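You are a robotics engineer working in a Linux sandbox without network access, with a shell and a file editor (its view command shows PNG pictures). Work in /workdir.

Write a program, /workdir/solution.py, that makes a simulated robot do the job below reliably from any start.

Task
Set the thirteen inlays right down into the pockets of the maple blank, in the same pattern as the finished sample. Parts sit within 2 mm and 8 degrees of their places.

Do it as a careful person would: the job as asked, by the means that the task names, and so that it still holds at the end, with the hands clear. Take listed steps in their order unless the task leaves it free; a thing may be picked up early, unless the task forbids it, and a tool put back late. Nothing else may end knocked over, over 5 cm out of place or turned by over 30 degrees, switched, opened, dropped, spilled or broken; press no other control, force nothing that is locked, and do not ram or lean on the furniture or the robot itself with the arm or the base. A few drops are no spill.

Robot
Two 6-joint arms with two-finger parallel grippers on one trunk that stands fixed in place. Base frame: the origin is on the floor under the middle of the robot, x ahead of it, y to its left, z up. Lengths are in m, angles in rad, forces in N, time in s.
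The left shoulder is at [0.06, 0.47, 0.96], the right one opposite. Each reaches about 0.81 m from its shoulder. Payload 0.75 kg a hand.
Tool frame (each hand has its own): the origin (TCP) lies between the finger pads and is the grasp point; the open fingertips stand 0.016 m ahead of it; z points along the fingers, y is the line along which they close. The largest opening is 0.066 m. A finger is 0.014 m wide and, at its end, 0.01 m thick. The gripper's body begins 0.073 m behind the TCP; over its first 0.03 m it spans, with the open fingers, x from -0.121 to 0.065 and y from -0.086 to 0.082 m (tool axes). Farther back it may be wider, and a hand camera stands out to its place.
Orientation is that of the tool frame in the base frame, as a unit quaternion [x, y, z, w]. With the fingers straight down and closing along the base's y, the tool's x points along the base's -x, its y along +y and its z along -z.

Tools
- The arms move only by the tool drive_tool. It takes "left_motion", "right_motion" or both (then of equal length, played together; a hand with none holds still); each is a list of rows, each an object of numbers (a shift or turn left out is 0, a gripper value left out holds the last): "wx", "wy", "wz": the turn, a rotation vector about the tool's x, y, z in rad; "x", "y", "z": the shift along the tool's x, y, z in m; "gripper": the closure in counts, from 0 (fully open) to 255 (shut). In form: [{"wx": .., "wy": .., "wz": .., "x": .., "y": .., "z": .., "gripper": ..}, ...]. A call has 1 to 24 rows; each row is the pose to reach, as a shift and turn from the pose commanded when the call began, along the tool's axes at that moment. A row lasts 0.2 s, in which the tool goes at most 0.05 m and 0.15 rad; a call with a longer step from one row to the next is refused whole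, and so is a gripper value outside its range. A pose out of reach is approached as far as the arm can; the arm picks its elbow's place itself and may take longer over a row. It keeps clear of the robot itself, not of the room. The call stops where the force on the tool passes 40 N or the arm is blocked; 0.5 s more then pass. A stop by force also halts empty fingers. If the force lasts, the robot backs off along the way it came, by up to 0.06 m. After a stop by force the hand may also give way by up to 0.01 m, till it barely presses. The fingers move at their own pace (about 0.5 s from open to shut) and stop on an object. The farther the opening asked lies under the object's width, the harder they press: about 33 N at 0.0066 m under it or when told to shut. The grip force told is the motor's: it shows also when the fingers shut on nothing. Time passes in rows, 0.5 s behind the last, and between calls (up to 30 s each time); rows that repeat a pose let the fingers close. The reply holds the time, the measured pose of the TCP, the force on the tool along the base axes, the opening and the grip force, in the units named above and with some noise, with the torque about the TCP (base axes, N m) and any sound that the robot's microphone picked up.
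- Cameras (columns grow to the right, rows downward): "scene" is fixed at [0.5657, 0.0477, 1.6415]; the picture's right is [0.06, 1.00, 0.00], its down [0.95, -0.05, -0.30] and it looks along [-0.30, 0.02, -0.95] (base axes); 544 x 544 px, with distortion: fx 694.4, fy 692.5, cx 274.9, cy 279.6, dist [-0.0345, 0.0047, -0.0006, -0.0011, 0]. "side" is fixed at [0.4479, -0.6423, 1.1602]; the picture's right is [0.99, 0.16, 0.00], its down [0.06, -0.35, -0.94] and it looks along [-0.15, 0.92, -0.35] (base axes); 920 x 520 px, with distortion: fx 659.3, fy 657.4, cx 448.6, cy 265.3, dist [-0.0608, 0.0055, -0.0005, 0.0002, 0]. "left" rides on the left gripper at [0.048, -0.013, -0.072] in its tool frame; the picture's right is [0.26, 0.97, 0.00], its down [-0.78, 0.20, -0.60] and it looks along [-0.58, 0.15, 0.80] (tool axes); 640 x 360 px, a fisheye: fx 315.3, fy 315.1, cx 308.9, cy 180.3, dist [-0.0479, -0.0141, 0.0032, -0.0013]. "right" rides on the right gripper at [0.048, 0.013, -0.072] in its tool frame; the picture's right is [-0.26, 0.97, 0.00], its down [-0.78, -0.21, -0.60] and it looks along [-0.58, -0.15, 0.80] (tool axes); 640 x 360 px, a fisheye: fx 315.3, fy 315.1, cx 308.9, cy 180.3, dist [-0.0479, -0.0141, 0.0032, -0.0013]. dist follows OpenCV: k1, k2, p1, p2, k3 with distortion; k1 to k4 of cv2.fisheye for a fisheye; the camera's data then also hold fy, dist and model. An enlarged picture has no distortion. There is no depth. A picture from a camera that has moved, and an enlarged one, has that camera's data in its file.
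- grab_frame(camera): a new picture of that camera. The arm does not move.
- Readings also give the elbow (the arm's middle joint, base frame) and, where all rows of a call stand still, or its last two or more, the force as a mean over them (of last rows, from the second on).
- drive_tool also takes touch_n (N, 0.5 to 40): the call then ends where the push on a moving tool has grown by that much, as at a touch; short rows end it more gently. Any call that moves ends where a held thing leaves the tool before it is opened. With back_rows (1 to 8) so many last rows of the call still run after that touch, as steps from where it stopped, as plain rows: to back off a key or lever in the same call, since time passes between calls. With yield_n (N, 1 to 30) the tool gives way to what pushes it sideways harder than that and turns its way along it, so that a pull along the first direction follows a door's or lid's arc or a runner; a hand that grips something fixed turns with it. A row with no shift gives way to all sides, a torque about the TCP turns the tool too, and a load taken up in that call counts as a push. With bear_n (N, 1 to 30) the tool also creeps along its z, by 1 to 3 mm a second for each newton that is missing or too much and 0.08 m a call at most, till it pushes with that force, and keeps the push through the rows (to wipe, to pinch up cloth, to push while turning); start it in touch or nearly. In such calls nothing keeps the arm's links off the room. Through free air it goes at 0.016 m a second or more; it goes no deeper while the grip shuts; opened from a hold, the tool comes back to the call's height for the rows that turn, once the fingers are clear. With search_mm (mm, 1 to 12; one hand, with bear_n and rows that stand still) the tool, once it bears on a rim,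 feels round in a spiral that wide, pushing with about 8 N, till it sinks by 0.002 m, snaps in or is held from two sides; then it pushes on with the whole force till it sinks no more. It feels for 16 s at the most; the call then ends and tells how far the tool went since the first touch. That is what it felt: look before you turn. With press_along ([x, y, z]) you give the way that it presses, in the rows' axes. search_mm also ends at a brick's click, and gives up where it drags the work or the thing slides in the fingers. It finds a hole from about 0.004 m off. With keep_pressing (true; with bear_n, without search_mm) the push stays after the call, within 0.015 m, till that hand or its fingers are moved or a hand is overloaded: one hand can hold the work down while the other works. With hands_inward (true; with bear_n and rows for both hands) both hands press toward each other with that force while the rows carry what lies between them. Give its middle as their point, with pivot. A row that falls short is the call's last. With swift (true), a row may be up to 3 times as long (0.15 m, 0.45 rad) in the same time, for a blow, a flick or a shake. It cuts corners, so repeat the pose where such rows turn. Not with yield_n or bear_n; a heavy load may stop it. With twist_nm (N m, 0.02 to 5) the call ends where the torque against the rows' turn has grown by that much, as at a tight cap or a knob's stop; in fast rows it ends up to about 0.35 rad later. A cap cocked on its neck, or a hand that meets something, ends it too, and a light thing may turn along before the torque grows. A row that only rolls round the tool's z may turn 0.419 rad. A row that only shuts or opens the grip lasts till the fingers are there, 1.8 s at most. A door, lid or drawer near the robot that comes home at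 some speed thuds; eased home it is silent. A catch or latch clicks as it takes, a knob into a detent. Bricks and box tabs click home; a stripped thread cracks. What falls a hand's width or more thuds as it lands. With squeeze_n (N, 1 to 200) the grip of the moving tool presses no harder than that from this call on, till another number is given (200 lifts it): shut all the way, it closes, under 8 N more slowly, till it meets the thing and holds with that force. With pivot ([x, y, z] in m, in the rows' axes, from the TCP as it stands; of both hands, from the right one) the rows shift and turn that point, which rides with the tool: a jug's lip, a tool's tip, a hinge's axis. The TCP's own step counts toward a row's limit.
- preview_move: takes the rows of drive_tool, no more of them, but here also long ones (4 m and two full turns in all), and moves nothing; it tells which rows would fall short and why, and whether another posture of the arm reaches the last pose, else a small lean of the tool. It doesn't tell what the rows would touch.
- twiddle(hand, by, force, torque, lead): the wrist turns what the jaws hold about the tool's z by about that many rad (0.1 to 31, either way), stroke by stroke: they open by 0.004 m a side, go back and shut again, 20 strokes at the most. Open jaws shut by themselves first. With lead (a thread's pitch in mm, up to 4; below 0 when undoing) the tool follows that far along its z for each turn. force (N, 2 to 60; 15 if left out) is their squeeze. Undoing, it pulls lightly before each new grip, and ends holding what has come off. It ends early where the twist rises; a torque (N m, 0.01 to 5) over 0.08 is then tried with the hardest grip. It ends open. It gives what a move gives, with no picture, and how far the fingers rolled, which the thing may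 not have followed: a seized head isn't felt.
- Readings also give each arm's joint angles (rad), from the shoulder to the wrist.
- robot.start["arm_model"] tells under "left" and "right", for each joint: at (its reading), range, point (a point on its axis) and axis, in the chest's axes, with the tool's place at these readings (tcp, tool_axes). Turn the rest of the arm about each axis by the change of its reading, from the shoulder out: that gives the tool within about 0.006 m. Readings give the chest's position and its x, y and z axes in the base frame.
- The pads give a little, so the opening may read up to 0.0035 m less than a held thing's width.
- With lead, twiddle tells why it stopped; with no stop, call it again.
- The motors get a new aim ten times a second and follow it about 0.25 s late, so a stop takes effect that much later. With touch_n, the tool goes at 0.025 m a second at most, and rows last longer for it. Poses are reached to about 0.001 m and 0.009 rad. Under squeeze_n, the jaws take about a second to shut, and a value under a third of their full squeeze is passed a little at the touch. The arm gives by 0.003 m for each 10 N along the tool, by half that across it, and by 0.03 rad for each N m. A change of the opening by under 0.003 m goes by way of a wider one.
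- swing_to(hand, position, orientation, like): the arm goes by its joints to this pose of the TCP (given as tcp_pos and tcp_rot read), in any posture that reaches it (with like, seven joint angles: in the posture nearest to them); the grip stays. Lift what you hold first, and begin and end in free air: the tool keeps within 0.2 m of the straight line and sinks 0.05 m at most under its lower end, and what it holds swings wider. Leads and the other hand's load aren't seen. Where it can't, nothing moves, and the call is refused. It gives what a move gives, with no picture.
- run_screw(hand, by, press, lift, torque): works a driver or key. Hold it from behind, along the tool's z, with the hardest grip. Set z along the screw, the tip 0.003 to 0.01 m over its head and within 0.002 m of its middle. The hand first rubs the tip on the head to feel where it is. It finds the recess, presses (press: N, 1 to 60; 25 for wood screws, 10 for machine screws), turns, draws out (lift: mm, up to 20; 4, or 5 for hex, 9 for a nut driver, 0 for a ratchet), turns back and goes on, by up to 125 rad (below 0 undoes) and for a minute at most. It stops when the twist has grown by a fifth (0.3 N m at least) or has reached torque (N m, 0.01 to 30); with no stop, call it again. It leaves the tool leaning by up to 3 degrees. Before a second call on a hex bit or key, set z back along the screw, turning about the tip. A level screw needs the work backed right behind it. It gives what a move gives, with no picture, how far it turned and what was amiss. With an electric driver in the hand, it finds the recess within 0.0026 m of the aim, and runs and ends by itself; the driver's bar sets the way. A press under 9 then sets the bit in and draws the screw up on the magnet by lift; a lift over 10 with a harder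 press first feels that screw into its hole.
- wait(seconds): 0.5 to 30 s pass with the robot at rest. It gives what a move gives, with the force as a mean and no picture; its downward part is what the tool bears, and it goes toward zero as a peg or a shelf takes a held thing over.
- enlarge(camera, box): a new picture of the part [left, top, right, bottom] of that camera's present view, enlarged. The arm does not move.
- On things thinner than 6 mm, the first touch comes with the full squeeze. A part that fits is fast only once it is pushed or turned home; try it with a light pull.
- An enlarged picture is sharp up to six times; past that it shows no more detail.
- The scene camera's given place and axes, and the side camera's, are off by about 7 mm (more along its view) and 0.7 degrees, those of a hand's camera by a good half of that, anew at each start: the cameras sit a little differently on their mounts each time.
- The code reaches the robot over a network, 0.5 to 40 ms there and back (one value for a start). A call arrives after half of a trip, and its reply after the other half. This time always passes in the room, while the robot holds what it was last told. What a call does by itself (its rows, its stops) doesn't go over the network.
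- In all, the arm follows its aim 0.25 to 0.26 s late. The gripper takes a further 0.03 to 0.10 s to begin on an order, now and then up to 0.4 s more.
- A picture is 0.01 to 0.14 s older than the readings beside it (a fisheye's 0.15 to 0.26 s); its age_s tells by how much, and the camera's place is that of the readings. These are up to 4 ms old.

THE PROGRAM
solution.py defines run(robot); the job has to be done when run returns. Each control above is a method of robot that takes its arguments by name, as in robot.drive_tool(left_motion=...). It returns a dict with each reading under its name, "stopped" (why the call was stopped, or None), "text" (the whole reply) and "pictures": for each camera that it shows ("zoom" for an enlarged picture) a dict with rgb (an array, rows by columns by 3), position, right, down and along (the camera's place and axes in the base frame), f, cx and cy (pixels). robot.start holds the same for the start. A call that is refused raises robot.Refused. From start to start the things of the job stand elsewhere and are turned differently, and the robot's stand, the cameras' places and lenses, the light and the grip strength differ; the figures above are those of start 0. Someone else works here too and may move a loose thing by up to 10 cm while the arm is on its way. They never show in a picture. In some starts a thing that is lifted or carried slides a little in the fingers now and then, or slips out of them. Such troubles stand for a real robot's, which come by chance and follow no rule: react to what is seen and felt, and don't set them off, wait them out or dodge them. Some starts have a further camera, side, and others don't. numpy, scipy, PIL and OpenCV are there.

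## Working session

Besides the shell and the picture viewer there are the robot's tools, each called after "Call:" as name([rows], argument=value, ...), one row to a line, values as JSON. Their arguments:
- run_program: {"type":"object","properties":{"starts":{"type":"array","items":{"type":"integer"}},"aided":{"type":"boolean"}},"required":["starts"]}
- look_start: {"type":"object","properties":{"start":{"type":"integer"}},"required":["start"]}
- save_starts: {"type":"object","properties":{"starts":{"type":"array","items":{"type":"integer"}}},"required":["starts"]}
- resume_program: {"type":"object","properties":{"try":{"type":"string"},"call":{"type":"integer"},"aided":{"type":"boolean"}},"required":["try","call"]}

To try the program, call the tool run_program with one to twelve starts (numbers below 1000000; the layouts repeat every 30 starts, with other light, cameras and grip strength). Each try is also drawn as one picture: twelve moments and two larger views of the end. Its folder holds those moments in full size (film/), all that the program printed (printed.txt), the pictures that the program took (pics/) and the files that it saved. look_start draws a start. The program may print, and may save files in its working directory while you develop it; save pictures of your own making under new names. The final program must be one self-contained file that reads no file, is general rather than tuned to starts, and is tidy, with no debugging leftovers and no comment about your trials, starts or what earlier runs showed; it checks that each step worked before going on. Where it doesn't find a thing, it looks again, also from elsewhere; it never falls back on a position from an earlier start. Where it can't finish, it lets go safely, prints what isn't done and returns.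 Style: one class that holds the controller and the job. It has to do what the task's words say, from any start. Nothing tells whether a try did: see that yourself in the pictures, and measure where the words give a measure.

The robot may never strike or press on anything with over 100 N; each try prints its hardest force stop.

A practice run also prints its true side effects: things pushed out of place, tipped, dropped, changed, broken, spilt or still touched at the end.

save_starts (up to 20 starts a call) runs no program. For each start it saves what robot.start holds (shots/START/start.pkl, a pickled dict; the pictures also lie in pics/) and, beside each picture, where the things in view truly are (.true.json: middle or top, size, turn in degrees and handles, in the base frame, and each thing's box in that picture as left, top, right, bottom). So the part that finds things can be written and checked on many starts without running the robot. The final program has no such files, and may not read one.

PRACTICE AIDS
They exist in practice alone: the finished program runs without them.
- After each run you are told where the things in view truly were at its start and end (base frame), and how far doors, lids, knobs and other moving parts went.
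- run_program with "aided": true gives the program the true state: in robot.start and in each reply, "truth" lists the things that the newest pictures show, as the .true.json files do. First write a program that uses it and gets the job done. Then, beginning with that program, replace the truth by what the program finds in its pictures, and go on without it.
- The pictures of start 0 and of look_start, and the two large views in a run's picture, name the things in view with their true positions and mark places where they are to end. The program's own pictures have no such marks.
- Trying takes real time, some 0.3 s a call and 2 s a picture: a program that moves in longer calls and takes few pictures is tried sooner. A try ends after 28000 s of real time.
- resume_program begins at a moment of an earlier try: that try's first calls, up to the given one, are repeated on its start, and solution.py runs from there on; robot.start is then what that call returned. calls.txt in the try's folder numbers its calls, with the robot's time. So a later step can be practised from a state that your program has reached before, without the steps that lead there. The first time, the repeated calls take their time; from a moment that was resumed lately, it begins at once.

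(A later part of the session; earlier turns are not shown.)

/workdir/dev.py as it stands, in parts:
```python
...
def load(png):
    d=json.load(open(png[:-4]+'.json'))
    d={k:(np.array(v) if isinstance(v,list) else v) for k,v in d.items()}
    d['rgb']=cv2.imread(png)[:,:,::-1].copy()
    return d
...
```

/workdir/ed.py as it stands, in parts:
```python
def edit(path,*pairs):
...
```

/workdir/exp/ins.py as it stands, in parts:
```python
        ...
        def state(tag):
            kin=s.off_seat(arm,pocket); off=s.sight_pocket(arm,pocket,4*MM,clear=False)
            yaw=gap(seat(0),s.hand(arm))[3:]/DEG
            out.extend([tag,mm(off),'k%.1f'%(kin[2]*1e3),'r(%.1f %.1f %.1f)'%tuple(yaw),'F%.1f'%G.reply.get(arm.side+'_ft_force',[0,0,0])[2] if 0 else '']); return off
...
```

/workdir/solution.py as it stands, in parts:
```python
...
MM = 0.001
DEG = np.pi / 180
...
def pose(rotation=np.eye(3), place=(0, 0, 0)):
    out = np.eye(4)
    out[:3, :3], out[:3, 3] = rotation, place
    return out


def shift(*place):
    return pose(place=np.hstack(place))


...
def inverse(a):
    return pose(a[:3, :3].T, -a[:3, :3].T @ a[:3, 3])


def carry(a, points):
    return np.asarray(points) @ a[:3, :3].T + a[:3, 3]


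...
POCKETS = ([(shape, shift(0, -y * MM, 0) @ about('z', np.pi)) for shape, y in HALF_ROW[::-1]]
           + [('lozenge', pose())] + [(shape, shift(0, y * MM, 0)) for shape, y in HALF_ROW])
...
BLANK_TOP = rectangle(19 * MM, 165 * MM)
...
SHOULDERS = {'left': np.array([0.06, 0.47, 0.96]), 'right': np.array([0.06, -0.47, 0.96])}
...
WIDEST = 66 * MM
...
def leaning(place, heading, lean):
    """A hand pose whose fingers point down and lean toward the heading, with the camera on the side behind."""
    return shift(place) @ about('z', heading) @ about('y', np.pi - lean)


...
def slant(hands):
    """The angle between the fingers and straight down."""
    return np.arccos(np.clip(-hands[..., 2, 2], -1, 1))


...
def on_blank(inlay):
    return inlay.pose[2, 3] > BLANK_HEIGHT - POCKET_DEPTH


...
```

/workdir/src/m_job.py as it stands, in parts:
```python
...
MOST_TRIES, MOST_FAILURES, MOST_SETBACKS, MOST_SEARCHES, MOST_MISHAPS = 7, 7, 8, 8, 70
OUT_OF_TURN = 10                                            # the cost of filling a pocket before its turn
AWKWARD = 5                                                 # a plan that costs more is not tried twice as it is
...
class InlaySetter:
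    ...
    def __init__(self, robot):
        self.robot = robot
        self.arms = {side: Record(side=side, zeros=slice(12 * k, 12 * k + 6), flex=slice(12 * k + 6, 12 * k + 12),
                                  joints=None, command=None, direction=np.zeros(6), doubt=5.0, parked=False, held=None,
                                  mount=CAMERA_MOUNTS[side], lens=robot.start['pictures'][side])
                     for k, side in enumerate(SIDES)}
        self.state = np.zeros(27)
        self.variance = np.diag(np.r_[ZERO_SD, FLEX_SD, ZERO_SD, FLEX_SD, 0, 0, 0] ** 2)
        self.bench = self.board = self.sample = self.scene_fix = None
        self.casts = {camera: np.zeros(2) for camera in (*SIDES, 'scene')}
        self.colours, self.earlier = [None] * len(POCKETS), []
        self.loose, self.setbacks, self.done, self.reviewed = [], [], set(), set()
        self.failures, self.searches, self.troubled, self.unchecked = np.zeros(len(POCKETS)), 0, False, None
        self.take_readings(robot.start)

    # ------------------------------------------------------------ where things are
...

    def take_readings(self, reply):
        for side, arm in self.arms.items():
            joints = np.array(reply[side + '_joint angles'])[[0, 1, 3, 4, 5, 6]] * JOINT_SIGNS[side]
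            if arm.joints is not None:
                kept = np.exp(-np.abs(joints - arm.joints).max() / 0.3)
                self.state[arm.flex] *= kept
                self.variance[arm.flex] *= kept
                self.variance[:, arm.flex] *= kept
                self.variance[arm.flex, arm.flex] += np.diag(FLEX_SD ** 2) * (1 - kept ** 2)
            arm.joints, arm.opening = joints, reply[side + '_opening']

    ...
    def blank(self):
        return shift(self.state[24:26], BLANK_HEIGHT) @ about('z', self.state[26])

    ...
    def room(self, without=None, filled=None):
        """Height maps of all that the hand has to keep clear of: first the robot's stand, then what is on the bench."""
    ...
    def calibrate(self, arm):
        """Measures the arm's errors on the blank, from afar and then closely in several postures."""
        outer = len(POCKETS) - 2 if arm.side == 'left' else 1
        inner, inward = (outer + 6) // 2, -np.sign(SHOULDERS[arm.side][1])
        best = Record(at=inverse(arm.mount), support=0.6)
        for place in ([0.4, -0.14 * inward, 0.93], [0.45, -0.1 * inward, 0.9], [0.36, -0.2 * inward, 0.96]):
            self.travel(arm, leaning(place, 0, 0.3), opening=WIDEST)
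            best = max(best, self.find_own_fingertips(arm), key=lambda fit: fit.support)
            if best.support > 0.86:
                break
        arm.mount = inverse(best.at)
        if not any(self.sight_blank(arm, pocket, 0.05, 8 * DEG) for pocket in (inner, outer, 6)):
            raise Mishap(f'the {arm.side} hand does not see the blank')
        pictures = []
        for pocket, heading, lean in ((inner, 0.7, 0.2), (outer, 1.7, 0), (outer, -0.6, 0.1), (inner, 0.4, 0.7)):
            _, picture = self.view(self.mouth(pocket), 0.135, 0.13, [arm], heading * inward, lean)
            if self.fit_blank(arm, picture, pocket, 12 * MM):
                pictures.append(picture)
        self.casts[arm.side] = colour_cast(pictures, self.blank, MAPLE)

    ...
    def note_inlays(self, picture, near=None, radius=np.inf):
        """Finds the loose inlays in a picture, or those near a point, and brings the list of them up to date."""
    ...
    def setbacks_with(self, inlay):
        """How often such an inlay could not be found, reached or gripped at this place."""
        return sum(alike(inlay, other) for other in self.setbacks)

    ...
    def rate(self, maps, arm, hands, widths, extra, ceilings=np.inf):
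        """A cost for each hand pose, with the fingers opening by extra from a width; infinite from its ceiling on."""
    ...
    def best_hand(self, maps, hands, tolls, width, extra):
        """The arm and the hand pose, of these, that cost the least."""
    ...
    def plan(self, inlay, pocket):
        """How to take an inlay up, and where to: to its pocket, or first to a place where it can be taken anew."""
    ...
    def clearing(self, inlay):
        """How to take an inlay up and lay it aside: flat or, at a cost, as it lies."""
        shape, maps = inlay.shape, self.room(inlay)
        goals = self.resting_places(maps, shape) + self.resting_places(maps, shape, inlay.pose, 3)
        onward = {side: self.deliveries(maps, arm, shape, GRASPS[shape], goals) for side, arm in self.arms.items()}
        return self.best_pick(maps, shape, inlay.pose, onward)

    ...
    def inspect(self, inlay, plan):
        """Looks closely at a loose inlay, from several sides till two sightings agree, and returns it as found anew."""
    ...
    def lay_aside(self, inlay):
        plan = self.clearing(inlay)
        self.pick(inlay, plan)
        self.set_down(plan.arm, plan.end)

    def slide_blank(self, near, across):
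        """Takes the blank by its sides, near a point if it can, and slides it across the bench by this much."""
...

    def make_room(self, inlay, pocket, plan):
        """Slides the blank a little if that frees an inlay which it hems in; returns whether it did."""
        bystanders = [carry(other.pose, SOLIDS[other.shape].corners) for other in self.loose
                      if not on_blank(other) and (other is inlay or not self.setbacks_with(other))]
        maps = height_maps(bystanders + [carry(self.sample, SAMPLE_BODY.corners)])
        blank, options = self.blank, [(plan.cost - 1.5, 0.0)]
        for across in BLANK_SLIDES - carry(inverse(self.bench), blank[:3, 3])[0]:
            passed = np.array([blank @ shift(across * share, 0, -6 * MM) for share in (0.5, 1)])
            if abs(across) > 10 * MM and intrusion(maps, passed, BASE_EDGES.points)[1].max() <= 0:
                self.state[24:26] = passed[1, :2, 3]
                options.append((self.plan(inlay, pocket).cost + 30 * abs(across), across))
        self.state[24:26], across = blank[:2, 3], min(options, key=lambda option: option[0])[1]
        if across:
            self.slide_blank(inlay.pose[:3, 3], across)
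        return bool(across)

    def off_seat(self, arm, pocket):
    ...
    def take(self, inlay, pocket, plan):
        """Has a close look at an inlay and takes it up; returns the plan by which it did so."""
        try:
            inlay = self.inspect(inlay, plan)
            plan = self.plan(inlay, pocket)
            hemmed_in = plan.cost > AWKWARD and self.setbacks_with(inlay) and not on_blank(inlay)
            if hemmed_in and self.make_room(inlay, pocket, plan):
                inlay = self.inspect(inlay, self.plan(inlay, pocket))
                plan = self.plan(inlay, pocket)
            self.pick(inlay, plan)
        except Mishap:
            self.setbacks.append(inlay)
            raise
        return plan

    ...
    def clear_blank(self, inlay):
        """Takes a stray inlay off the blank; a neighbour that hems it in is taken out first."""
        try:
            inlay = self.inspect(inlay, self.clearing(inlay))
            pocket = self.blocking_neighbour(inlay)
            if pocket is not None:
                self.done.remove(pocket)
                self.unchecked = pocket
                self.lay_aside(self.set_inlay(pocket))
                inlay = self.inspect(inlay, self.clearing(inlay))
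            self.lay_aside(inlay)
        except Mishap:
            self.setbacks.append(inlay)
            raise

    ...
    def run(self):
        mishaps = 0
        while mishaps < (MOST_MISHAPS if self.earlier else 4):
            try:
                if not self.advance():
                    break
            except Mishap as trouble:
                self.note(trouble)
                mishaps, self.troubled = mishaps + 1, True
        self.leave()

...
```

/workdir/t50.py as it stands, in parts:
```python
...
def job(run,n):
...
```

```bash
cd /workdir; cp -r src src_035; cat > /tmp/e5.py <<'EOF'
from ed import *
edit('src/m_job.py',
'''            if best.support > 0.86:''','''            if best.support > 0.83:''',
'''    def make_room(self, inlay, pocket, plan):
        """Slides the blank a little if that frees an inlay which it hems in; returns whether it did."""
''','''    def make_room(self, inlay, planner):
        """Slides the blank a little if that helps to get at an inlay beside it or on it; returns whether it did."""
''',
'''        blank, options = self.blank, [(plan.cost - 1.5, 0.0)]
''','''        blank, at, riding, options = self.blank, inlay.pose, on_blank(inlay), [(planner(inlay).cost - 1.5, 0.0)]
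''',
'''                self.state[24:26] = passed[1, :2, 3]
                options.append((self.plan(inlay, pocket).cost + 30 * abs(across), across))
        self.state[24:26], across = blank[:2, 3], min(options, key=lambda option: option[0])[1]
        if across:
            self.slide_blank(inlay.pose[:3, 3], across)
        return bool(across)
''','''                self.state[24:26], inlay.pose = passed[1, :2, 3], shift(riding * across * blank[:3, 0]) @ at
                options.append((planner(inlay).cost + 30 * abs(across), across))
        self.state[24:26], inlay.pose, across = blank[:2, 3], at, min(options, key=lambda option: option[0])[1]
        if across:
            self.slide_blank(at[:3, 3], across)
            inlay.pose = self.blank @ inverse(blank) @ at if riding else at
        return bool(across)
''',
'''            if hemmed_in and self.make_room(inlay, pocket, plan):
''','''            if hemmed_in and self.make_room(inlay, lambda inlay: self.plan(inlay, pocket)):
''',
'''        """Takes a stray inlay off the blank; a neighbour that hems it in is taken out first."""
''','''        """Takes a stray inlay off the blank; if need be, a neighbour is taken out or the blank is slid first."""
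''',
'''                inlay = self.inspect(inlay, self.clearing(inlay))
            self.lay_aside(inlay)
''','''                inlay = self.inspect(inlay, self.clearing(inlay))
            elif self.setbacks_with(inlay) and np.isinf(self.clearing(inlay).cost):
                if self.make_room(inlay, self.clearing):
                    inlay = self.inspect(inlay, self.clearing(inlay))
            self.lay_aside(inlay)
''',
'''    def take_readings(self, reply):
''','''    def take_readings(self, reply):
        self.clock = reply['clock']
''',
'''        while mishaps < (MOST_MISHAPS if self.earlier else 4):
''','''        while mishaps < (MOST_MISHAPS if self.earlier else 4) and self.clock < PATIENCE:
''',
'''OUT_OF_TURN = 10 ''','''PATIENCE = 2500                                             # after so many seconds no further step is begun
OUT_OF_TURN = 10 ''',
'''        self.failures, self.searches, self.troubled, self.unchecked = np.zeros(len(POCKETS)), 0, False, None
''','''        self.failures, self.searches, self.troubled, self.unchecked = np.zeros(len(POCKETS)), 0, False, None
        self.clock = 0.0
''')
EOF
PYTHONPATH=. python3 /tmp/e5.py; grep -n "take_readings" src/*.py; grep -n "def on_blank" -A4 src/*.py; sed -n '/def inspect/,/def fathom/p' src/m_job.py; sed -n '/def setbacks_with/,/def candidates/p' src/m_job.py; grep -n "def alike" -A5 src/*.py; python3 -c "
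import pickle;print(pickle.load(open('shots/22/start.pkl','rb'))['clock'])"; cat > t66.py <<'EOF'
from t50 import *
j,arm,p=job('035_start354',163)
x,=j.note_inlays(p)
for side,a in j.arms.items():
    inward=-np.sign(SHOULDERS[side][1])
    H=np.array([leaning(pl,0,0.3) for pl in ([0.4,-0.14*inward,0.93],[0.45,-0.1*inward,0.9],[0.36,-0.2*inward,0.96])])
    print(side,j.rate(j.room(),a,H,np.full(3,WIDEST),0))
def slide(near,across):
    print('slide',near,across); j.state[24]+=across
    width,along=np.ptp(BLANK_TOP[:,0]),carry(inverse(j.blank),near)[1]
    j.state[24]-=across
    grips=np.array([leaning([0,y,-8*MM],h,l) for y in np.arange(-6,7)*26*MM for h in (-np.pi/2,np.pi/2) for l in np.arange(-6,9)*6*DEG])
    a,hand=j.best_hand(j.room(),j.blank@grips,8*np.abs(grips[:,1,3]-along/2),width+4*MM,12*MM); print(a.side,carry(inverse(j.blank),hand[:3,3]),slant(hand)/DEG)
    j.state[24]+=across
j.slide_blank=slide
print(x.pose[:3,3],j.make_room(x,j.clearing),x.pose[:3,3],j.clearing(x).cost)
EOF
python3 t66.py; ./mk.sh; awk 'length>120' solution.py; python3 lint.py; wc -l solution.py
```

```text
src/m_job.py:42:        self.take_readings(robot.start)
src/m_job.py:52:    def take_readings(self, reply):
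src/m_job.py:145:            self.take_readings(reply)
src/m_job.py:242:        self.take_readings(self.call('swing_to', hand=arm.side, position=tool[:3, 3].tolist(),
src/e_plan.py:144:def on_blank(inlay):
src/e_plan.py-145-    return inlay.pose[2, 3] > BLANK_HEIGHT - POCKET_DEPTH
src/e_plan.py-146-
src/e_plan.py-147-
src/e_plan.py-148-def kind_of(inlay):
    def inspect(self, inlay, plan):
        """Looks closely at a loose inlay, from several sides till two sightings agree, and returns it as found anew."""
        arms, heading, attempt, sightings = None, 0, self.setbacks_with(inlay), [inlay]
        if np.isfinite(plan.cost):
            arms, heading = [plan.arm], np.arctan2(-plan.hand[1, 0], -plan.hand[0, 0])
        for count, swing in enumerate(np.roll([0, 0.8, -0.8, 1.5, -1.5], -2 * attempt)[:4]):
            place = sightings[-1].pose[:3, 3]
            _, picture = self.view(place, 0.135, 0.1, arms, heading + swing)
            found = [other for other in self.note_inlays(picture, place, 0.035) if kind_of(other) == kind_of(inlay)]
            if found:
                sightings.append(min(found, key=lambda other: apart(other, inlay) - 0.05 * other.support))
                if any(unlike(inlay.shape, old.pose, sightings[-1].pose) < 12 * DEG for old in sightings[:-1]):
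                    sightings[1:] = sightings[-1:]
                    break
            elif count and len(sightings) == 1 and attempt % 2 and inlay.support > 0.6:
                self.loose = [inlay] + [other for other in self.loose if not clashing(other, inlay)]
                return inlay
            elif count and len(sightings) == 1:
                self.forget(inlay)
                raise Mishap(f'the {name(inlay)} is not where it was seen')
        best = max(sightings[1:], key=lambda other: other.merit / other.count)
        self.loose = [best] + [other for other in self.loose if other is not inlay and not clashing(other, best)]
        if on_blank(best):
            self.fathom(best)
        return best

    def fathom(self, inlay):
    def setbacks_with(self, inlay):
        """How often such an inlay could not be found, reached or gripped at this place."""
        return sum(alike(inlay, other) for other in self.setbacks)

    def candidates(self, kind):
src/e_plan.py:156:def alike(one, other):
src/e_plan.py-157-    return kind_of(one) == kind_of(other) and clashing(one, other)
src/e_plan.py-158-
src/e_plan.py-159-
src/e_plan.py-160-# ---------------------------------------------------------------- the way into a pocket
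src/e_plan.py-161-
0.0
left [0.063 0.063 0.063]
right [0.063 0.063 0.063]
slide [ 0.6104 -0.013   0.7904] -0.032703937036506286
right [ 0.    -0.13  -0.008] 29.99999999999998
[ 0.6104 -0.013   0.7904] True [ 0.5776 -0.013   0.7904] 8.562491126324659
unused local faces in frustum
unused local keep in some
unused local step in flat_edges
unused local size in find_inlays
unused local hand in fingers
unused local opening in fingers
unused local overlap in grasps_for
unused local shape in way_in
unused local aim in way_in
unused local self in seated
unused local without in room
unused local grip in send
unused local origin in send
unused local self in level_way
unused local top in level_way
unused local arm in detour
unused local self in widest_opening
unused local maps in widest_opening
unused local hand in widest_opening
unused local ahead in view
unused local inlay in forget
unused local kind in candidates
unused local known in lacking
unused local maps in best_hand
unused local tolls in best_hand
unused local width in best_hand
unused local extra in best_hand
unused local cost in resting_places
unused local tips in resting_places
unused local attitude in resting_places
unused local yaws in resting_places
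unused local self in seat_goals
unused local shape in seat_goals
unused local axis in seat_goals
unused local sign in seat_goals
unused local goals in clearing
unused local cost in order_pockets
unused local self in open_pockets
unused local tried in choose_hook
unused local away in choose_hook
unused local self in note
unused globals ['FINGER_SECTIONS', 'PAD_THICKNESS', 'POCKET_PLAY', '_', 'attitudes', 'grasps_for', 'hooks_for', 'run', 'taper']
unknown attrs set() unused {'run', '__init__'}
long lines []
2235 solution.py
```

Call:
run_program(starts=[383,384,385,386,387,388,389,390,391,392,393,394])

```text
start 383: the program ran to its end; ended at 871 s after 399 calls; force stops 0; side effects: none; picture: runs/036_start383/film.png
truly, at the start (base frame, m): red arrow inlay middle [0.438, 0.151, 0.753], turned -70.0 degrees; black dot inlay middle [0.378, 0.137, 0.753], turned 86.0 degrees; teal bar inlay middle [0.42, 0.017, 0.753], turned -144.0 degrees; purple diamond inlay middle [0.378, -0.019, 0.753], turned 100.0 degrees; black bar inlay middle [0.334, 0.278, 0.746], turned -7.0 degrees; red dot inlay middle [0.423, 0.111, 0.753], turned 91.0 degrees; teal lozenge inlay middle [0.323, 0.116, 0.746], turned 129.0 degrees; red dot inlay middle [0.413, -0.023, 0.753], turned 66.0 degrees; black bar inlay middle [0.329, -0.063, 0.746], turned 47.0 degrees; purple diamond inlay middle [0.327, 0.177, 0.746], turned 58.0 degrees; teal bar inlay middle [0.433, 0.072, 0.753], turned 38.0 degrees; black dot inlay middle [0.378, 0.033, 0.753], turned 87.0 degrees; red arrow inlay middle [0.422, 0.277, 0.75], turned 78.0 degrees; green cue tip middle [0.362, 0.369, 0.761], turned -90.0 degrees; orange tip clamp middle [0.46, 0.369, 0.773], turned -90.0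 degrees; white ferrule middle [0.41, 0.369, 0.759], turned -90.0 degrees
truly, at the end (base frame, m): red arrow inlay middle [0.503, -0.055, 0.789], turned -90.0 degrees; black dot inlay middle [0.503, 0.198, 0.789], turned 160.0 degrees; teal bar inlay middle [0.503, -0.011, 0.789], turned -90.0 degrees; purple diamond inlay middle [0.503, 0.014, 0.789], turned 90.0 degrees; black bar inlay middle [0.503, 0.131, 0.789], turned -90.0 degrees; red dot inlay middle [0.503, 0.114, 0.789], turned -138.0 degrees; teal lozenge inlay middle [0.503, 0.085, 0.789], turned -90.0 degrees; red dot inlay middle [0.503, 0.056, 0.789], turned -15.0 degrees; black bar inlay middle [0.503, 0.039, 0.789], turned 90.0 degrees; purple diamond inlay middle [0.503, 0.157, 0.789], turned 90.0 degrees; teal bar inlay middle [0.503, 0.181, 0.789], turned 89.0 degrees; black dot inlay middle [0.503, -0.028, 0.789], turned 72.0 degrees; red arrow inlay middle [0.503, 0.225, 0.789], turned 90.0 degrees; blue cue tip middle [0.362, 0.423, 0.761], turned -90.0 degrees; green cue tip middle [0.362, 0.369, 0.761], turned -90.0 degrees; black cue tip middle [0.362, 0.477, 0.761], turned -90.0 degrees
All thirteen inlays are set.

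start 384: the program ran to its end; ended at 1181 s after 523 calls; force stops 0; side effects: none; picture: runs/036_start384/film.png
truly, at the start (base frame, m): red arrow inlay middle [0.553, 0.016, 0.747], turned -73.0 degrees; black dot inlay middle [0.472, -0.002, 0.753], turned 86.0 degrees; teal bar inlay middle [0.516, -0.132, 0.753], turned 3.0 degrees; purple diamond inlay middle [0.459, -0.168, 0.753], turned 55.0 degrees; black bar inlay middle [0.424, 0.078, 0.746], turned -104.0 degrees; red dot inlay middle [0.503, -0.007, 0.753], turned 89.0 degrees; teal lozenge inlay middle [0.472, -0.054, 0.753], turned -82.0 degrees; red dot inlay middle [0.53, -0.168, 0.753], turned 160.0 degrees; black bar inlay middle [0.409, -0.247, 0.746], turned 0.0 degrees; purple diamond inlay middle [0.439, 0.037, 0.748], turned 99.0 degrees; teal bar inlay middle [0.517, -0.08, 0.753], turned -10.0 degrees; black dot inlay middle [0.471, -0.106, 0.753], turned 87.0 degrees; red arrow inlay middle [0.491, 0.098, 0.753], turned -162.0 degrees; felt-topped inlay board middle [0.495, -0.054, 0.743], turned -90.0 degrees; green cue tip middle [0.462, 0.219, 0.761], turned -90.0 degrees; pocketed maple blank middle [0.603, -0.065, 0.764], turned -90.0 degrees
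truly, at the end (base frame, m): red arrow inlay middle [0.603, -0.205, 0.789], turned -89.0 degrees; black dot inlay middle [0.602, 0.049, 0.789], turned 17.0 degrees; teal bar inlay middle [0.603, -0.161, 0.789], turned -90.0 degrees; purple diamond inlay middle [0.603, -0.136, 0.789], turned 90.0 degrees; black bar inlay middle [0.602, -0.018, 0.789], turned 90.0 degrees; red dot inlay middle [0.603, -0.035, 0.789], turned 75.0 degrees; teal lozenge inlay middle [0.603, -0.065, 0.789], turned -90.0 degrees; red dot inlay middle [0.603, -0.094, 0.789], turned -84.0 degrees; black bar inlay middle [0.603, -0.111, 0.789], turned -90.0 degrees; purple diamond inlay middle [0.602, 0.007, 0.789], turned 90.0 degrees; teal bar inlay middle [0.602, 0.032, 0.789], turned 91.0 degrees; black dot inlay middle [0.603, -0.178, 0.789], turned 32.0 degrees; red arrow inlay middle [0.602, 0.075, 0.789], turned 90.0 degrees; black cue tip middle [0.462, 0.327, 0.761], turned -90.0 degrees; blue cue tip middle [0.462, 0.273, 0.761], turned -90.0 degrees; white ferrule middle [0.51, 0.381, 0.759], turned -90.0 degrees
All thirteen inlays are set.

start 385: the program ran to its end; ended at 932 s after 440 calls; force stops 0; side effects: none; picture: runs/036_start385/film.png
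truly, at the start (base frame, m): red arrow inlay middle [0.471, -0.029, 0.753], turned -99.0 degrees; black dot inlay middle [0.427, -0.056, 0.753], turned 88.0 degrees; teal bar inlay middle [0.476, -0.185, 0.753], turned 5.0 degrees; purple diamond inlay middle [0.374, -0.242, 0.746], turned -109.0 degrees; black bar inlay middle [0.366, 0.087, 0.746], turned 39.0 degrees; red dot inlay middle [0.473, -0.081, 0.753], turned 93.0 degrees; teal lozenge inlay middle [0.428, -0.108, 0.753], turned -80.0 degrees; red dot inlay middle [0.509, -0.222, 0.746], turned -88.0 degrees; black bar inlay middle [0.437, -0.313, 0.746], turned -69.0 degrees; purple diamond inlay middle [0.408, -0.002, 0.753], turned -110.0 degrees; teal bar inlay middle [0.474, -0.133, 0.753], turned -8.0 degrees; black dot inlay middle [0.421, -0.177, 0.753], turned -70.0 degrees; red arrow inlay middle [0.481, 0.077, 0.753], turned -54.0 degrees; green cue tip middle [0.412, 0.169, 0.761], turned -90.0 degrees; white ferrule middle [0.46, 0.169, 0.759], turned -90.0 degrees; orange tip clamp middle [0.51, 0.169, 0.773], turned -90.0 degrees
truly, at the end (base frame, m): red arrow inlay middle [0.553, -0.255, 0.789], turned -90.0 degrees; black dot inlay middle [0.553, -0.001, 0.789], turned 56.0 degrees; teal bar inlay middle [0.553, -0.212, 0.789], turned 90.0 degrees; purple diamond inlay middle [0.553, -0.187, 0.789], turned -90.0 degrees; black bar inlay middle [0.553, -0.069, 0.789], turned 90.0 degrees; red dot inlay middle [0.553, -0.086, 0.789], turned 63.0 degrees; teal lozenge inlay middle [0.553, -0.115, 0.789], turned -90.0 degrees; red dot inlay middle [0.553, -0.144, 0.789], turned 11.0 degrees; black bar inlay middle [0.553, -0.161, 0.789], turned -90.0 degrees; purple diamond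 inlay middle [0.553, -0.044, 0.789], turned -90.0 degrees; teal bar inlay middle [0.553, -0.019, 0.789], turned -90.0 degrees; black dot inlay middle [0.553, -0.229, 0.789], turned -165.0 degrees; red arrow inlay middle [0.553, 0.024, 0.789], turned 91.0 degrees; brown cue tip middle [0.412, 0.331, 0.761], turned -90.0 degrees; black cue tip middle [0.412, 0.277, 0.761], turned -90.0 degrees; brass thumb nut middle [0.433, 0.495, 0.747], turned -90.0 degrees
All thirteen inlays are set.

start 386: the program ran to its end; ended at 940 s after 439 calls; force stops 0; side effects: none; picture: runs/036_start386/film.png
truly, at the start (base frame, m): red arrow inlay middle [0.39, 0.077, 0.753], turned -42.0 degrees; black dot inlay middle [0.341, 0.042, 0.753], turned 85.0 degrees; teal bar inlay middle [0.383, -0.089, 0.753], turned 2.0 degrees; purple diamond inlay middle [0.338, -0.114, 0.753], turned 99.0 degrees; black bar inlay middle [0.28, 0.1, 0.746], turned 144.0 degrees; red dot inlay middle [0.385, 0.015, 0.753], turned 90.0 degrees; teal lozenge inlay middle [0.34, -0.01, 0.753], turned -83.0 degrees; red dot inlay middle [0.354, -0.152, 0.753], turned -160.0 degrees; black bar inlay middle [0.295, -0.202, 0.746], turned -157.0 degrees; purple diamond inlay middle [0.277, 0.056, 0.746], turned 24.0 degrees; teal bar inlay middle [0.384, -0.037, 0.753], turned -11.0 degrees; black dot inlay middle [0.324, -0.052, 0.753], turned -117.0 degrees; red arrow inlay middle [0.378, 0.175, 0.752], turned -35.0 degrees; green cue tip middle [0.312, 0.269, 0.761], turned -90.0 degrees; orange tip clamp middle [0.41, 0.269, 0.773], turned -90.0 degrees; white ferrule middle [0.36, 0.269, 0.759], turned -90.0 degrees
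truly, at the end (base frame, m): red arrow inlay middle [0.453, -0.155, 0.789], turned -90.0 degrees; black dot inlay middle [0.453, 0.098, 0.789], turned 49.0 degrees; teal bar inlay middle [0.453, -0.112, 0.789], turned -90.0 degrees; purple diamond inlay middle [0.453, -0.087, 0.789], turned -90.0 degrees; black bar inlay middle [0.453, 0.031, 0.789], turned -90.0 degrees; red dot inlay middle [0.453, 0.014, 0.789], turned 100.0 degrees; teal lozenge inlay middle [0.453, -0.015, 0.789], turned -90.0 degrees; red dot inlay middle [0.453, -0.045, 0.789], turned 127.0 degrees; black bar inlay middle [0.453, -0.062, 0.789], turned 90.0 degrees; purple diamond inlay middle [0.453, 0.056, 0.789], turned 90.0 degrees; teal bar inlay middle [0.453, 0.081, 0.789], turned 90.0 degrees; black dot inlay middle [0.452, -0.129, 0.789], turned 104.0 degrees; red arrow inlay middle [0.453, 0.124, 0.789], turned 89.0 degrees; black cue tip middle [0.312, 0.377, 0.761], turned -90.0 degrees; brown cue tip middle [0.312, 0.431, 0.761], turned -90.0 degrees; blue cue tip middle [0.312, 0.323, 0.761], turned -90.0 degrees
All thirteen inlays are set.

start 387: the program ran to its end; ended at 935 s after 439 calls; force stops 0; side effects: none; picture: runs/036_start387/film.png
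truly, at the start (base frame, m): red arrow inlay middle [0.483, -0.035, 0.753], turned -100.0 degrees; black dot inlay middle [0.438, -0.061, 0.753], turned 87.0 degrees; teal bar inlay middle [0.48, -0.224, 0.753], turned -36.0 degrees; purple diamond inlay middle [0.38, -0.245, 0.746], turned 152.0 degrees; black bar inlay middle [0.392, 0.034, 0.746], turned 31.0 degrees; red dot inlay middle [0.484, -0.087, 0.753], turned 92.0 degrees; teal lozenge inlay middle [0.381, -0.091, 0.746], turned 30.0 degrees; red dot inlay middle [0.493, -0.271, 0.753], turned -92.0 degrees; black bar inlay middle [0.464, -0.32, 0.746], turned -69.0 degrees; purple diamond inlay middle [0.389, -0.024, 0.746], turned 133.0 degrees; teal bar inlay middle [0.485, -0.157, 0.753], turned -140.0 degrees; black dot inlay middle [0.411, -0.182, 0.746], turned -89.0 degrees; red arrow inlay middle [0.477, 0.083, 0.747], turned 179.0 degrees; green cue tip middle [0.412, 0.169, 0.761], turned -90.0 degrees; white ferrule middle [0.46, 0.169, 0.759], turned -90.0 degrees; blue cue tip middle [0.412, 0.223, 0.761], turned -90.0 degrees
truly, at the end (base frame, m): red arrow inlay middle [0.553, -0.255, 0.789], turned -90.0 degrees; black dot inlay middle [0.553, -0.001, 0.789], turned 55.0 degrees; teal bar inlay middle [0.553, -0.211, 0.789], turned -90.0 degrees; purple diamond inlay middle [0.553, -0.187, 0.789], turned 90.0 degrees; black bar inlay middle [0.553, -0.069, 0.789], turned -90.0 degrees; red dot inlay middle [0.553, -0.086, 0.789], turned -168.0 degrees; teal lozenge inlay middle [0.553, -0.115, 0.789], turned -90.0 degrees; red dot inlay middle [0.553, -0.144, 0.789], turned 142.0 degrees; black bar inlay middle [0.553, -0.161, 0.789], turned -90.0 degrees; purple diamond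 inlay middle [0.553, -0.043, 0.789], turned 90.0 degrees; teal bar inlay middle [0.553, -0.019, 0.789], turned -90.0 degrees; black dot inlay middle [0.553, -0.229, 0.789], turned -135.0 degrees; red arrow inlay middle [0.553, 0.024, 0.789], turned 90.0 degrees; brown cue tip middle [0.412, 0.331, 0.761], turned -90.0 degrees; black cue tip middle [0.412, 0.277, 0.761], turned -90.0 degrees; brass thumb nut middle [0.433, 0.495, 0.747], turned -90.0 degrees
All thirteen inlays are set.

start 388: the program ran to its end; ended at 874 s after 420 calls; force stops 0; side effects: none; picture: runs/036_start388/film.png
truly, at the start (base frame, m): red arrow inlay middle [0.517, 0.023, 0.753], turned -35.0 degrees; black dot inlay middle [0.454, 0.005, 0.753], turned 84.0 degrees; teal bar inlay middle [0.5, -0.146, 0.753], turned -94.0 degrees; purple diamond inlay middle [0.431, -0.177, 0.753], turned -48.0 degrees; black bar inlay middle [0.447, 0.126, 0.753], turned -71.0 degrees; red dot inlay middle [0.498, -0.023, 0.753], turned 89.0 degrees; teal lozenge inlay middle [0.445, -0.063, 0.753], turned -173.0 degrees; red dot inlay middle [0.546, -0.208, 0.746], turned -18.0 degrees; black bar inlay middle [0.521, -0.264, 0.746], turned -119.0 degrees; purple diamond inlay middle [0.455, 0.057, 0.753], turned 94.0 degrees; teal bar inlay middle [0.496, -0.075, 0.753], turned -12.0 degrees; black dot inlay middle [0.438, -0.114, 0.753], turned 16.0 degrees; red arrow inlay middle [0.531, 0.129, 0.746], turned 130.0 degrees; green cue tip middle [0.462, 0.219, 0.761], turned -90.0 degrees; blue cue tip middle [0.462, 0.273, 0.761], turned -90.0 degrees; white ferrule middle [0.51, 0.219, 0.759], turned -90.0 degrees
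truly, at the end (base frame, m): red arrow inlay middle [0.602, -0.205, 0.789], turned -90.0 degrees; black dot inlay middle [0.602, 0.048, 0.789], turned 19.0 degrees; teal bar inlay middle [0.602, -0.161, 0.789], turned -90.0 degrees; purple diamond inlay middle [0.602, -0.136, 0.789], turned 90.0 degrees; black bar inlay middle [0.602, -0.019, 0.789], turned -90.0 degrees; red dot inlay middle [0.602, -0.036, 0.789], turned 161.0 degrees; teal lozenge inlay middle [0.602, -0.065, 0.789], turned 91.0 degrees; red dot inlay middle [0.602, -0.094, 0.789], turned 121.0 degrees; black bar inlay middle [0.602, -0.111, 0.789], turned -90.0 degrees; purple diamond inlay middle [0.602, 0.006, 0.789], turned 90.0 degrees; teal bar inlay middle [0.602, 0.031, 0.789], turned 90.0 degrees; black dot inlay middle [0.602, -0.179, 0.789], turned -47.0 degrees; red arrow inlay middle [0.602, 0.075, 0.789], turned 90.0 degrees; brown cue tip middle [0.462, 0.381, 0.761], turned -90.0 degrees; black cue tip middle [0.462, 0.327, 0.761], turned -90.0 degrees; blue cue tip middle [0.462, 0.273, 0.761], turned -90.0 degrees
All thirteen inlays are set.

start 389: the program ran to its end; ended at 804 s after 385 calls; force stops 0; side effects: none; picture: runs/036_start389/film.png
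truly, at the start (base frame, m): red arrow inlay middle [0.473, 0.113, 0.753], turned -101.0 degrees; black dot inlay middle [0.428, 0.087, 0.753], turned 86.0 degrees; teal bar inlay middle [0.473, -0.043, 0.753], turned 3.0 degrees; purple diamond inlay middle [0.375, -0.081, 0.746], turned 52.0 degrees; black bar inlay middle [0.378, 0.123, 0.746], turned 167.0 degrees; red dot inlay middle [0.502, 0.064, 0.746], turned 161.0 degrees; teal lozenge inlay middle [0.374, 0.006, 0.746], turned 56.0 degrees; red dot inlay middle [0.505, -0.064, 0.746], turned -179.0 degrees; black bar inlay middle [0.386, -0.17, 0.746], turned -31.0 degrees; purple diamond inlay middle [0.365, 0.193, 0.746], turned 125.0 degrees; teal bar inlay middle [0.473, 0.009, 0.753], turned -10.0 degrees; black dot inlay middle [0.428, -0.017, 0.753], turned 87.0 degrees; red arrow inlay middle [0.463, 0.197, 0.753], turned 159.0 degrees; green cue tip middle [0.412, 0.319, 0.761], turned -90.0 degrees; blue cue tip middle [0.412, 0.373, 0.761], turned -90.0 degrees; white ferrule middle [0.46, 0.319, 0.759], turned -90.0 degrees
truly, at the end (base frame, m): red arrow inlay middle [0.553, -0.105, 0.789], turned -90.0 degrees; black dot inlay middle [0.553, 0.148, 0.789], turned -27.0 degrees; teal bar inlay middle [0.553, -0.062, 0.789], turned -90.0 degrees; purple diamond inlay middle [0.553, -0.037, 0.789], turned 90.0 degrees; black bar inlay middle [0.553, 0.081, 0.789], turned 89.0 degrees; red dot inlay middle [0.553, 0.063, 0.789], turned 144.0 degrees; teal lozenge inlay middle [0.553, 0.034, 0.789], turned 90.0 degrees; red dot inlay middle [0.553, 0.006, 0.789], turned -93.0 degrees; black bar inlay middle [0.553, -0.012, 0.789], turned 90.0 degrees; purple diamond inlay middle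 [0.553, 0.106, 0.789], turned 90.0 degrees; teal bar inlay middle [0.553, 0.131, 0.789], turned 91.0 degrees; black dot inlay middle [0.553, -0.079, 0.789], turned 48.0 degrees; red arrow inlay middle [0.553, 0.174, 0.789], turned 90.0 degrees; blue cue tip middle [0.412, 0.373, 0.761], turned -90.0 degrees; black cue tip middle [0.412, 0.427, 0.761], turned -90.0 degrees; green cue tip middle [0.412, 0.319, 0.761], turned -90.0 degrees
All thirteen inlays are set.

start 390: the program ran to its end; ended at 948 s after 459 calls; force stops 0; side effects: none; picture: runs/036_start390/film.png
truly, at the start (base frame, m): red arrow inlay middle [0.491, 0.116, 0.753], turned -89.0 degrees; black dot inlay middle [0.428, 0.087, 0.753], turned 86.0 degrees; teal bar inlay middle [0.497, -0.044, 0.752], turned 111.0 degrees; purple diamond inlay middle [0.428, -0.069, 0.753], turned 100.0 degrees; black bar inlay middle [0.373, 0.195, 0.746], turned 6.0 degrees; red dot inlay middle [0.473, 0.061, 0.753], turned 91.0 degrees; teal lozenge inlay middle [0.366, 0.012, 0.746], turned -81.0 degrees; red dot inlay middle [0.473, -0.095, 0.753], turned 82.0 degrees; black bar inlay middle [0.378, -0.107, 0.746], turned 76.0 degrees; purple diamond inlay middle [0.391, 0.118, 0.746], turned -174.0 degrees; teal bar inlay middle [0.473, 0.009, 0.753], turned -10.0 degrees; black dot inlay middle [0.415, -0.027, 0.753], turned 159.0 degrees; red arrow inlay middle [0.505, 0.219, 0.747], turned 112.0 degrees; green cue tip middle [0.412, 0.319, 0.761], turned -90.0 degrees; white ferrule middle [0.46, 0.319, 0.759], turned -90.0 degrees; orange tip clamp middle [0.51, 0.319, 0.773], turned -90.0 degrees
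truly, at the end (base frame, m): red arrow inlay middle [0.553, -0.105, 0.789], turned -90.0 degrees; black dot inlay middle [0.553, 0.148, 0.789], turned 108.0 degrees; teal bar inlay middle [0.553, -0.061, 0.789], turned 90.0 degrees; purple diamond inlay middle [0.553, -0.037, 0.789], turned 90.0 degrees; black bar inlay middle [0.553, 0.081, 0.789], turned -90.0 degrees; red dot inlay middle [0.553, 0.064, 0.789], turned 108.0 degrees; teal lozenge inlay middle [0.553, 0.035, 0.789], turned -90.0 degrees; red dot inlay middle [0.553, 0.006, 0.789], turned 33.0 degrees; black bar inlay middle [0.553, -0.011, 0.789], turned 90.0 degrees; purple diamond inlay middle [0.553, 0.107, 0.789], turned 90.0 degrees; teal bar inlay middle [0.553, 0.131, 0.789], turned 90.0 degrees; black dot inlay middle [0.553, -0.078, 0.789], turned -136.0 degrees; red arrow inlay middle [0.553, 0.174, 0.789], turned 90.0 degrees; blue cue tip middle [0.412, 0.373, 0.761], turned -90.0 degrees; black cue tip middle [0.412, 0.427, 0.761], turned -90.0 degrees; green cue tip middle [0.412, 0.319, 0.761], turned -90.0 degrees
All thirteen inlays are set.

start 391: the program ran to its end; ended at 959 s after 454 calls; force stops 0; side effects: none; picture: runs/036_start391/film.png
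truly, at the start (base frame, m): red arrow inlay middle [0.473, 0.113, 0.753], turned -101.0 degrees; black dot inlay middle [0.428, 0.087, 0.753], turned 86.0 degrees; teal bar inlay middle [0.477, -0.066, 0.753], turned -95.0 degrees; purple diamond inlay middle [0.428, -0.069, 0.753], turned 100.0 degrees; black bar inlay middle [0.381, 0.236, 0.746], turned 95.0 degrees; red dot inlay middle [0.473, 0.061, 0.753], turned 91.0 degrees; teal lozenge inlay middle [0.381, 0.008, 0.746], turned 118.0 degrees; red dot inlay middle [0.49, -0.14, 0.753], turned -156.0 degrees; black bar inlay middle [0.392, -0.106, 0.746], turned 171.0 degrees; purple diamond inlay middle [0.428, 0.139, 0.753], turned 96.0 degrees; teal bar inlay middle [0.473, 0.009, 0.753], turned -10.0 degrees; black dot inlay middle [0.428, -0.017, 0.753], turned 87.0 degrees; red arrow inlay middle [0.467, 0.206, 0.753], turned -162.0 degrees; green cue tip middle [0.412, 0.319, 0.761], turned -90.0 degrees; white ferrule middle [0.46, 0.319, 0.759], turned -90.0 degrees; orange tip clamp middle [0.51, 0.319, 0.773], turned -90.0 degrees
truly, at the end (base frame, m): red arrow inlay middle [0.554, -0.104, 0.789], turned -89.0 degrees; black dot inlay middle [0.553, 0.149, 0.789], turned -15.0 degrees; teal bar inlay middle [0.554, -0.061, 0.789], turned -90.0 degrees; purple diamond inlay middle [0.554, -0.036, 0.789], turned 90.0 degrees; black bar inlay middle [0.554, 0.081, 0.789], turned -90.0 degrees; red dot inlay middle [0.554, 0.064, 0.789], turned 128.0 degrees; teal lozenge inlay middle [0.554, 0.035, 0.789], turned 90.0 degrees; red dot inlay middle [0.554, 0.006, 0.789], turned 177.0 degrees; black bar inlay middle [0.554, -0.011, 0.789], turned 90.0 degrees; purple diamond inlay middle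 [0.553, 0.106, 0.789], turned 90.0 degrees; teal bar inlay middle [0.553, 0.132, 0.789], turned 89.0 degrees; black dot inlay middle [0.554, -0.078, 0.789], turned 105.0 degrees; red arrow inlay middle [0.553, 0.175, 0.789], turned 90.0 degrees; blue cue tip middle [0.412, 0.373, 0.761], turned -90.0 degrees; black cue tip middle [0.412, 0.427, 0.761], turned -90.0 degrees; green cue tip middle [0.412, 0.319, 0.761], turned -90.0 degrees
Looking again: the black dot is not seen in the fingers.
All thirteen inlays are set.

start 392: the program ran to its end; ended at 1402 s after 667 calls; force stops 0; side effects: none; picture: runs/036_start392/film.png
truly, at the start (base frame, m): red arrow inlay middle [0.499, 0.054, 0.751], turned -6.0 degrees; black dot inlay middle [0.428, 0.037, 0.753], turned 86.0 degrees; teal bar inlay middle [0.473, -0.093, 0.753], turned 3.0 degrees; purple diamond inlay middle [0.428, -0.119, 0.753], turned 100.0 degrees; black bar inlay middle [0.367, 0.131, 0.746], turned 153.0 degrees; red dot inlay middle [0.502, 0.087, 0.746], turned -2.0 degrees; teal lozenge inlay middle [0.405, -0.021, 0.752], turned -53.0 degrees; red dot inlay middle [0.503, -0.164, 0.746], turned -26.0 degrees; black bar inlay middle [0.377, -0.095, 0.746], turned -162.0 degrees; purple diamond inlay middle [0.363, 0.085, 0.746], turned 60.0 degrees; teal bar inlay middle [0.473, -0.041, 0.753], turned -10.0 degrees; black dot inlay middle [0.428, -0.067, 0.753], turned 87.0 degrees; red arrow inlay middle [0.473, 0.152, 0.753], turned -30.0 degrees; green cue tip middle [0.412, 0.269, 0.761], turned -90.0 degrees; white ferrule middle [0.46, 0.269, 0.759], turned -90.0 degrees; orange tip clamp middle [0.51, 0.269, 0.773], turned -90.0 degrees
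truly, at the end (base frame, m): red arrow inlay middle [0.558, -0.154, 0.789], turned -89.0 degrees; black dot inlay middle [0.554, 0.099, 0.789], turned 34.0 degrees; teal bar inlay middle [0.557, -0.111, 0.789], turned -89.0 degrees; purple diamond inlay middle [0.557, -0.086, 0.789], turned 91.0 degrees; black bar inlay middle [0.555, 0.032, 0.789], turned 91.0 degrees; red dot inlay middle [0.555, 0.015, 0.789], turned -101.0 degrees; teal lozenge inlay middle [0.556, -0.015, 0.789], turned 91.0 degrees; red dot inlay middle [0.556, -0.044, 0.789], turned 62.0 degrees; black bar inlay middle [0.557, -0.061, 0.789], turned -89.0 degrees; purple diamond inlay middle [0.555, 0.057, 0.789], turned 90.0 degrees; teal bar inlay middle [0.555, 0.082, 0.789], turned -89.0 degrees; black dot inlay middle [0.557, -0.128, 0.789], turned 40.0 degrees; red arrow inlay middle [0.554, 0.125, 0.789], turned 91.0 degrees; black cue tip middle [0.412, 0.377, 0.761], turned -90.0 degrees; brown cue tip middle [0.412, 0.431, 0.761], turned -90.0 degrees; blue cue tip middle [0.412, 0.323, 0.761], turned -90.0 degrees
Looking again: the left arm stopped: stopped in row 5 (left hand): the held thing left the tool; the commanded pose is now the measured one.
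Looking again: the purple diamond does not sit in its pocket.
Looking again: the left arm stopped: stopped in row 16 (left hand): the held thing left the tool; the commanded pose is now the measured one.
Looking again: the black dot is not under the hand.
Looking again: the fingers did not close on the black dot as they should.
All thirteen inlays are set.

start 393: the program ran to its end; ended at 930 s after 437 calls; force stops 0; side effects: none; picture: runs/036_start393/film.png
truly, at the start (base frame, m): red arrow inlay middle [0.533, 0.115, 0.753], turned -102.0 degrees; black dot inlay middle [0.448, 0.035, 0.746], turned 171.0 degrees; teal bar inlay middle [0.531, -0.041, 0.753], turned 2.0 degrees; purple diamond inlay middle [0.485, -0.066, 0.753], turned 99.0 degrees; black bar inlay middle [0.489, 0.194, 0.753], turned -7.0 degrees; red dot inlay middle [0.517, 0.077, 0.753], turned -131.0 degrees; teal lozenge inlay middle [0.487, 0.038, 0.753], turned -83.0 degrees; red dot inlay middle [0.509, -0.112, 0.753], turned 122.0 degrees; black bar inlay middle [0.437, -0.067, 0.746], turned -70.0 degrees; purple diamond inlay middle [0.488, 0.142, 0.753], turned 95.0 degrees; teal bar inlay middle [0.531, 0.011, 0.753], turned -11.0 degrees; black dot inlay middle [0.476, -0.019, 0.753], turned -50.0 degrees; red arrow inlay middle [0.548, 0.166, 0.753], turned -112.0 degrees; green cue tip middle [0.462, 0.319, 0.761], turned -90.0 degrees; white ferrule middle [0.51, 0.319, 0.759], turned -90.0 degrees; blue cue tip middle [0.462, 0.373, 0.761], turned -90.0 degrees
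truly, at the end (base frame, m): red arrow inlay middle [0.6, -0.106, 0.789], turned -91.0 degrees; black dot inlay middle [0.603, 0.147, 0.789], turned -149.0 degrees; teal bar inlay middle [0.601, -0.062, 0.789], turned -90.0 degrees; purple diamond inlay middle [0.601, -0.037, 0.789], turned 89.0 degrees; black bar inlay middle [0.602, 0.081, 0.789], turned -90.0 degrees; red dot inlay middle [0.602, 0.063, 0.789], turned 139.0 degrees; teal lozenge inlay middle [0.602, 0.034, 0.789], turned -91.0 degrees; red dot inlay middle [0.601, 0.005, 0.789], turned 83.0 degrees; black bar inlay middle [0.601, -0.012, 0.789], turned -91.0 degrees; purple diamond inlay middle [0.602, 0.105, 0.789], turned 90.0 degrees; teal bar inlay middle [0.603, 0.13, 0.789], turned -90.0 degrees; black dot inlay middle [0.601, -0.079, 0.789], turned -75.0 degrees; red arrow inlay middle [0.603, 0.174, 0.789], turned 90.0 degrees; black cue tip middle [0.462, 0.427, 0.761], turned -90.0 degrees; blue cue tip middle [0.462, 0.373, 0.761], turned -90.0 degrees; brown cue tip middle [0.462, 0.481, 0.761], turned -90.0 degrees
All thirteen inlays are set.

start 394: the program ran to its end; ended at 960 s after 423 calls; force stops 0; side effects: none; picture: runs/036_start394/film.png
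truly, at the start (base frame, m): red arrow inlay middle [0.434, 0.118, 0.753], turned -48.0 degrees; black dot inlay middle [0.388, 0.097, 0.753], turned 104.0 degrees; teal bar inlay middle [0.423, -0.043, 0.753], turned 3.0 degrees; purple diamond inlay middle [0.378, -0.069, 0.753], turned 100.0 degrees; black bar inlay middle [0.385, 0.206, 0.753], turned -79.0 degrees; red dot inlay middle [0.554, 0.03, 0.746], turned 145.0 degrees; teal lozenge inlay middle [0.35, 0.034, 0.75], turned -38.0 degrees; red dot inlay middle [0.427, -0.117, 0.753], turned 11.0 degrees; black bar inlay middle [0.331, -0.071, 0.746], turned 105.0 degrees; purple diamond inlay middle [0.378, 0.139, 0.753], turned 96.0 degrees; teal bar inlay middle [0.423, 0.009, 0.753], turned -10.0 degrees; black dot inlay middle [0.365, -0.028, 0.753], turned 70.0 degrees; red arrow inlay middle [0.46, 0.203, 0.747], turned 87.0 degrees; felt-topped inlay board middle [0.401, 0.035, 0.743], turned -90.0 degrees; pocketed maple blank middle [0.503, 0.035, 0.764], turned -90.0 degrees; orange tip clamp middle [0.46, 0.319, 0.773], turned -90.0 degrees
truly, at the end (base frame, m): red arrow inlay middle [0.503, -0.105, 0.789], turned -90.0 degrees; black dot inlay middle [0.503, 0.148, 0.789], turned 110.0 degrees; teal bar inlay middle [0.503, -0.061, 0.789], turned -90.0 degrees; purple diamond inlay middle [0.503, -0.036, 0.789], turned 90.0 degrees; black bar inlay middle [0.503, 0.081, 0.789], turned -91.0 degrees; red dot inlay middle [0.503, 0.064, 0.789], turned 74.0 degrees; teal lozenge inlay middle [0.503, 0.035, 0.789], turned 89.0 degrees; red dot inlay middle [0.503, 0.006, 0.789], turned -68.0 degrees; black bar inlay middle [0.503, -0.012, 0.789], turned -89.0 degrees; purple diamond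 inlay middle [0.503, 0.106, 0.789], turned -90.0 degrees; teal bar inlay middle [0.503, 0.131, 0.789], turned 90.0 degrees; black dot inlay middle [0.503, -0.079, 0.789], turned -41.0 degrees; red arrow inlay middle [0.503, 0.175, 0.789], turned 90.0 degrees; blue cue tip middle [0.362, 0.373, 0.761], turned -90.0 degrees; black cue tip middle [0.362, 0.427, 0.761], turned -90.0 degrees; green cue tip middle [0.362, 0.319, 0.761], turned -90.0 degrees
Looking again: the red dot is not where it was seen.
All thirteen inlays are set.
```

```bash
cd /workdir; cp solution.py final_036.py; rm -rf src_036; cp -r src src_036; grep -nE "#" solution.py | grep -v "# -----" | cut -c1-170; grep -nE "open\(|pickle|truth|start[0-9]|import " solution.py; sed -n 1,25p solution.py; grep -iE "left the tool|thud" runs/036_*/calls.txt | cut -c1-200
```

```text
232:# What else is on the bench (a tray, a vice with a cue, things at the back): spans in x and y from the blank, and top.
465:# The middle and the half width of each hue, and the levels of brightness at which patches are sought.
678:SAG = np.array([0, 22, -8, 0, 15, 0]) / 1000            # where the joints rest, relative to their command
679:STICTION = np.array([4.2, 12, 7, 2.2, 2.5, 5.2]) / 1000  # how far they trail it while they move
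756:# The fingers as they look; their pads, which are what touches things, are blunter.
835:# The ways to pinch each shape from the side: the hand's heading in degrees, and a cost for pinching corners.
987:ZERO_SD = np.array([1.0, 0.3, 0.5, 2.2, 2.2, 2.0]) * DEG    # how far the joints' readings may be off
988:FLEX_SD = np.r_[np.full(3, 0.7 * MM), np.full(3, 0.4 * DEG)]  # what else is off, and changes with the posture
990:SLIDE = 0.4                                                 # how far the tips slide outward for each length pressed in
992:PATIENCE = 2500                                             # after so many seconds no further step is begun
993:OUT_OF_TURN = 10                                            # the cost of filling a pocket before its turn
994:AWKWARD = 5                                                 # a plan that costs more is not tried twice as it is
995:BLANK_SLIDES = np.array([-32, -18, 0, 15]) * MM             # how far the blank may be slid from its place, across
996:LANE = -70 * MM                                             # where inlays are carried along, across from the blank
997:SLIDING_LAG = 7 * MM                                        # how far the hand trails its command then
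1834:            # Black shows so faintly between the black fingers that it takes a much better fit to tell a slide.
7:import itertools
8:from types import SimpleNamespace as Record
10:import cv2
11:import numpy as np
12:from scipy import ndimage
13:from scipy.spatial.transform import Rotation
"""Sets thirteen inlays into the pockets of the maple blank, in the pattern of the sample.

Lengths are in metres and angles in radians; a pose is a 4 x 4 matrix. The hand frame is the tool
frame moved forward to the fingertips. The blank's frame lies in the middle of its top face, with y
along the row of pockets. An inlay's frame lies in its middle, with the axes it has when it is set.
"""
import itertools
from types import SimpleNamespace as Record

import cv2
import numpy as np
from scipy import ndimage
from scipy.spatial.transform import Rotation

cv2.setNumThreads(1)

MM = 0.001
DEG = np.pi / 180
UP = np.array([0.0, 0.0, 1.0])


# ---------------------------------------------------------------- poses

def unit(v):
    v = np.asarray(v, float)
```

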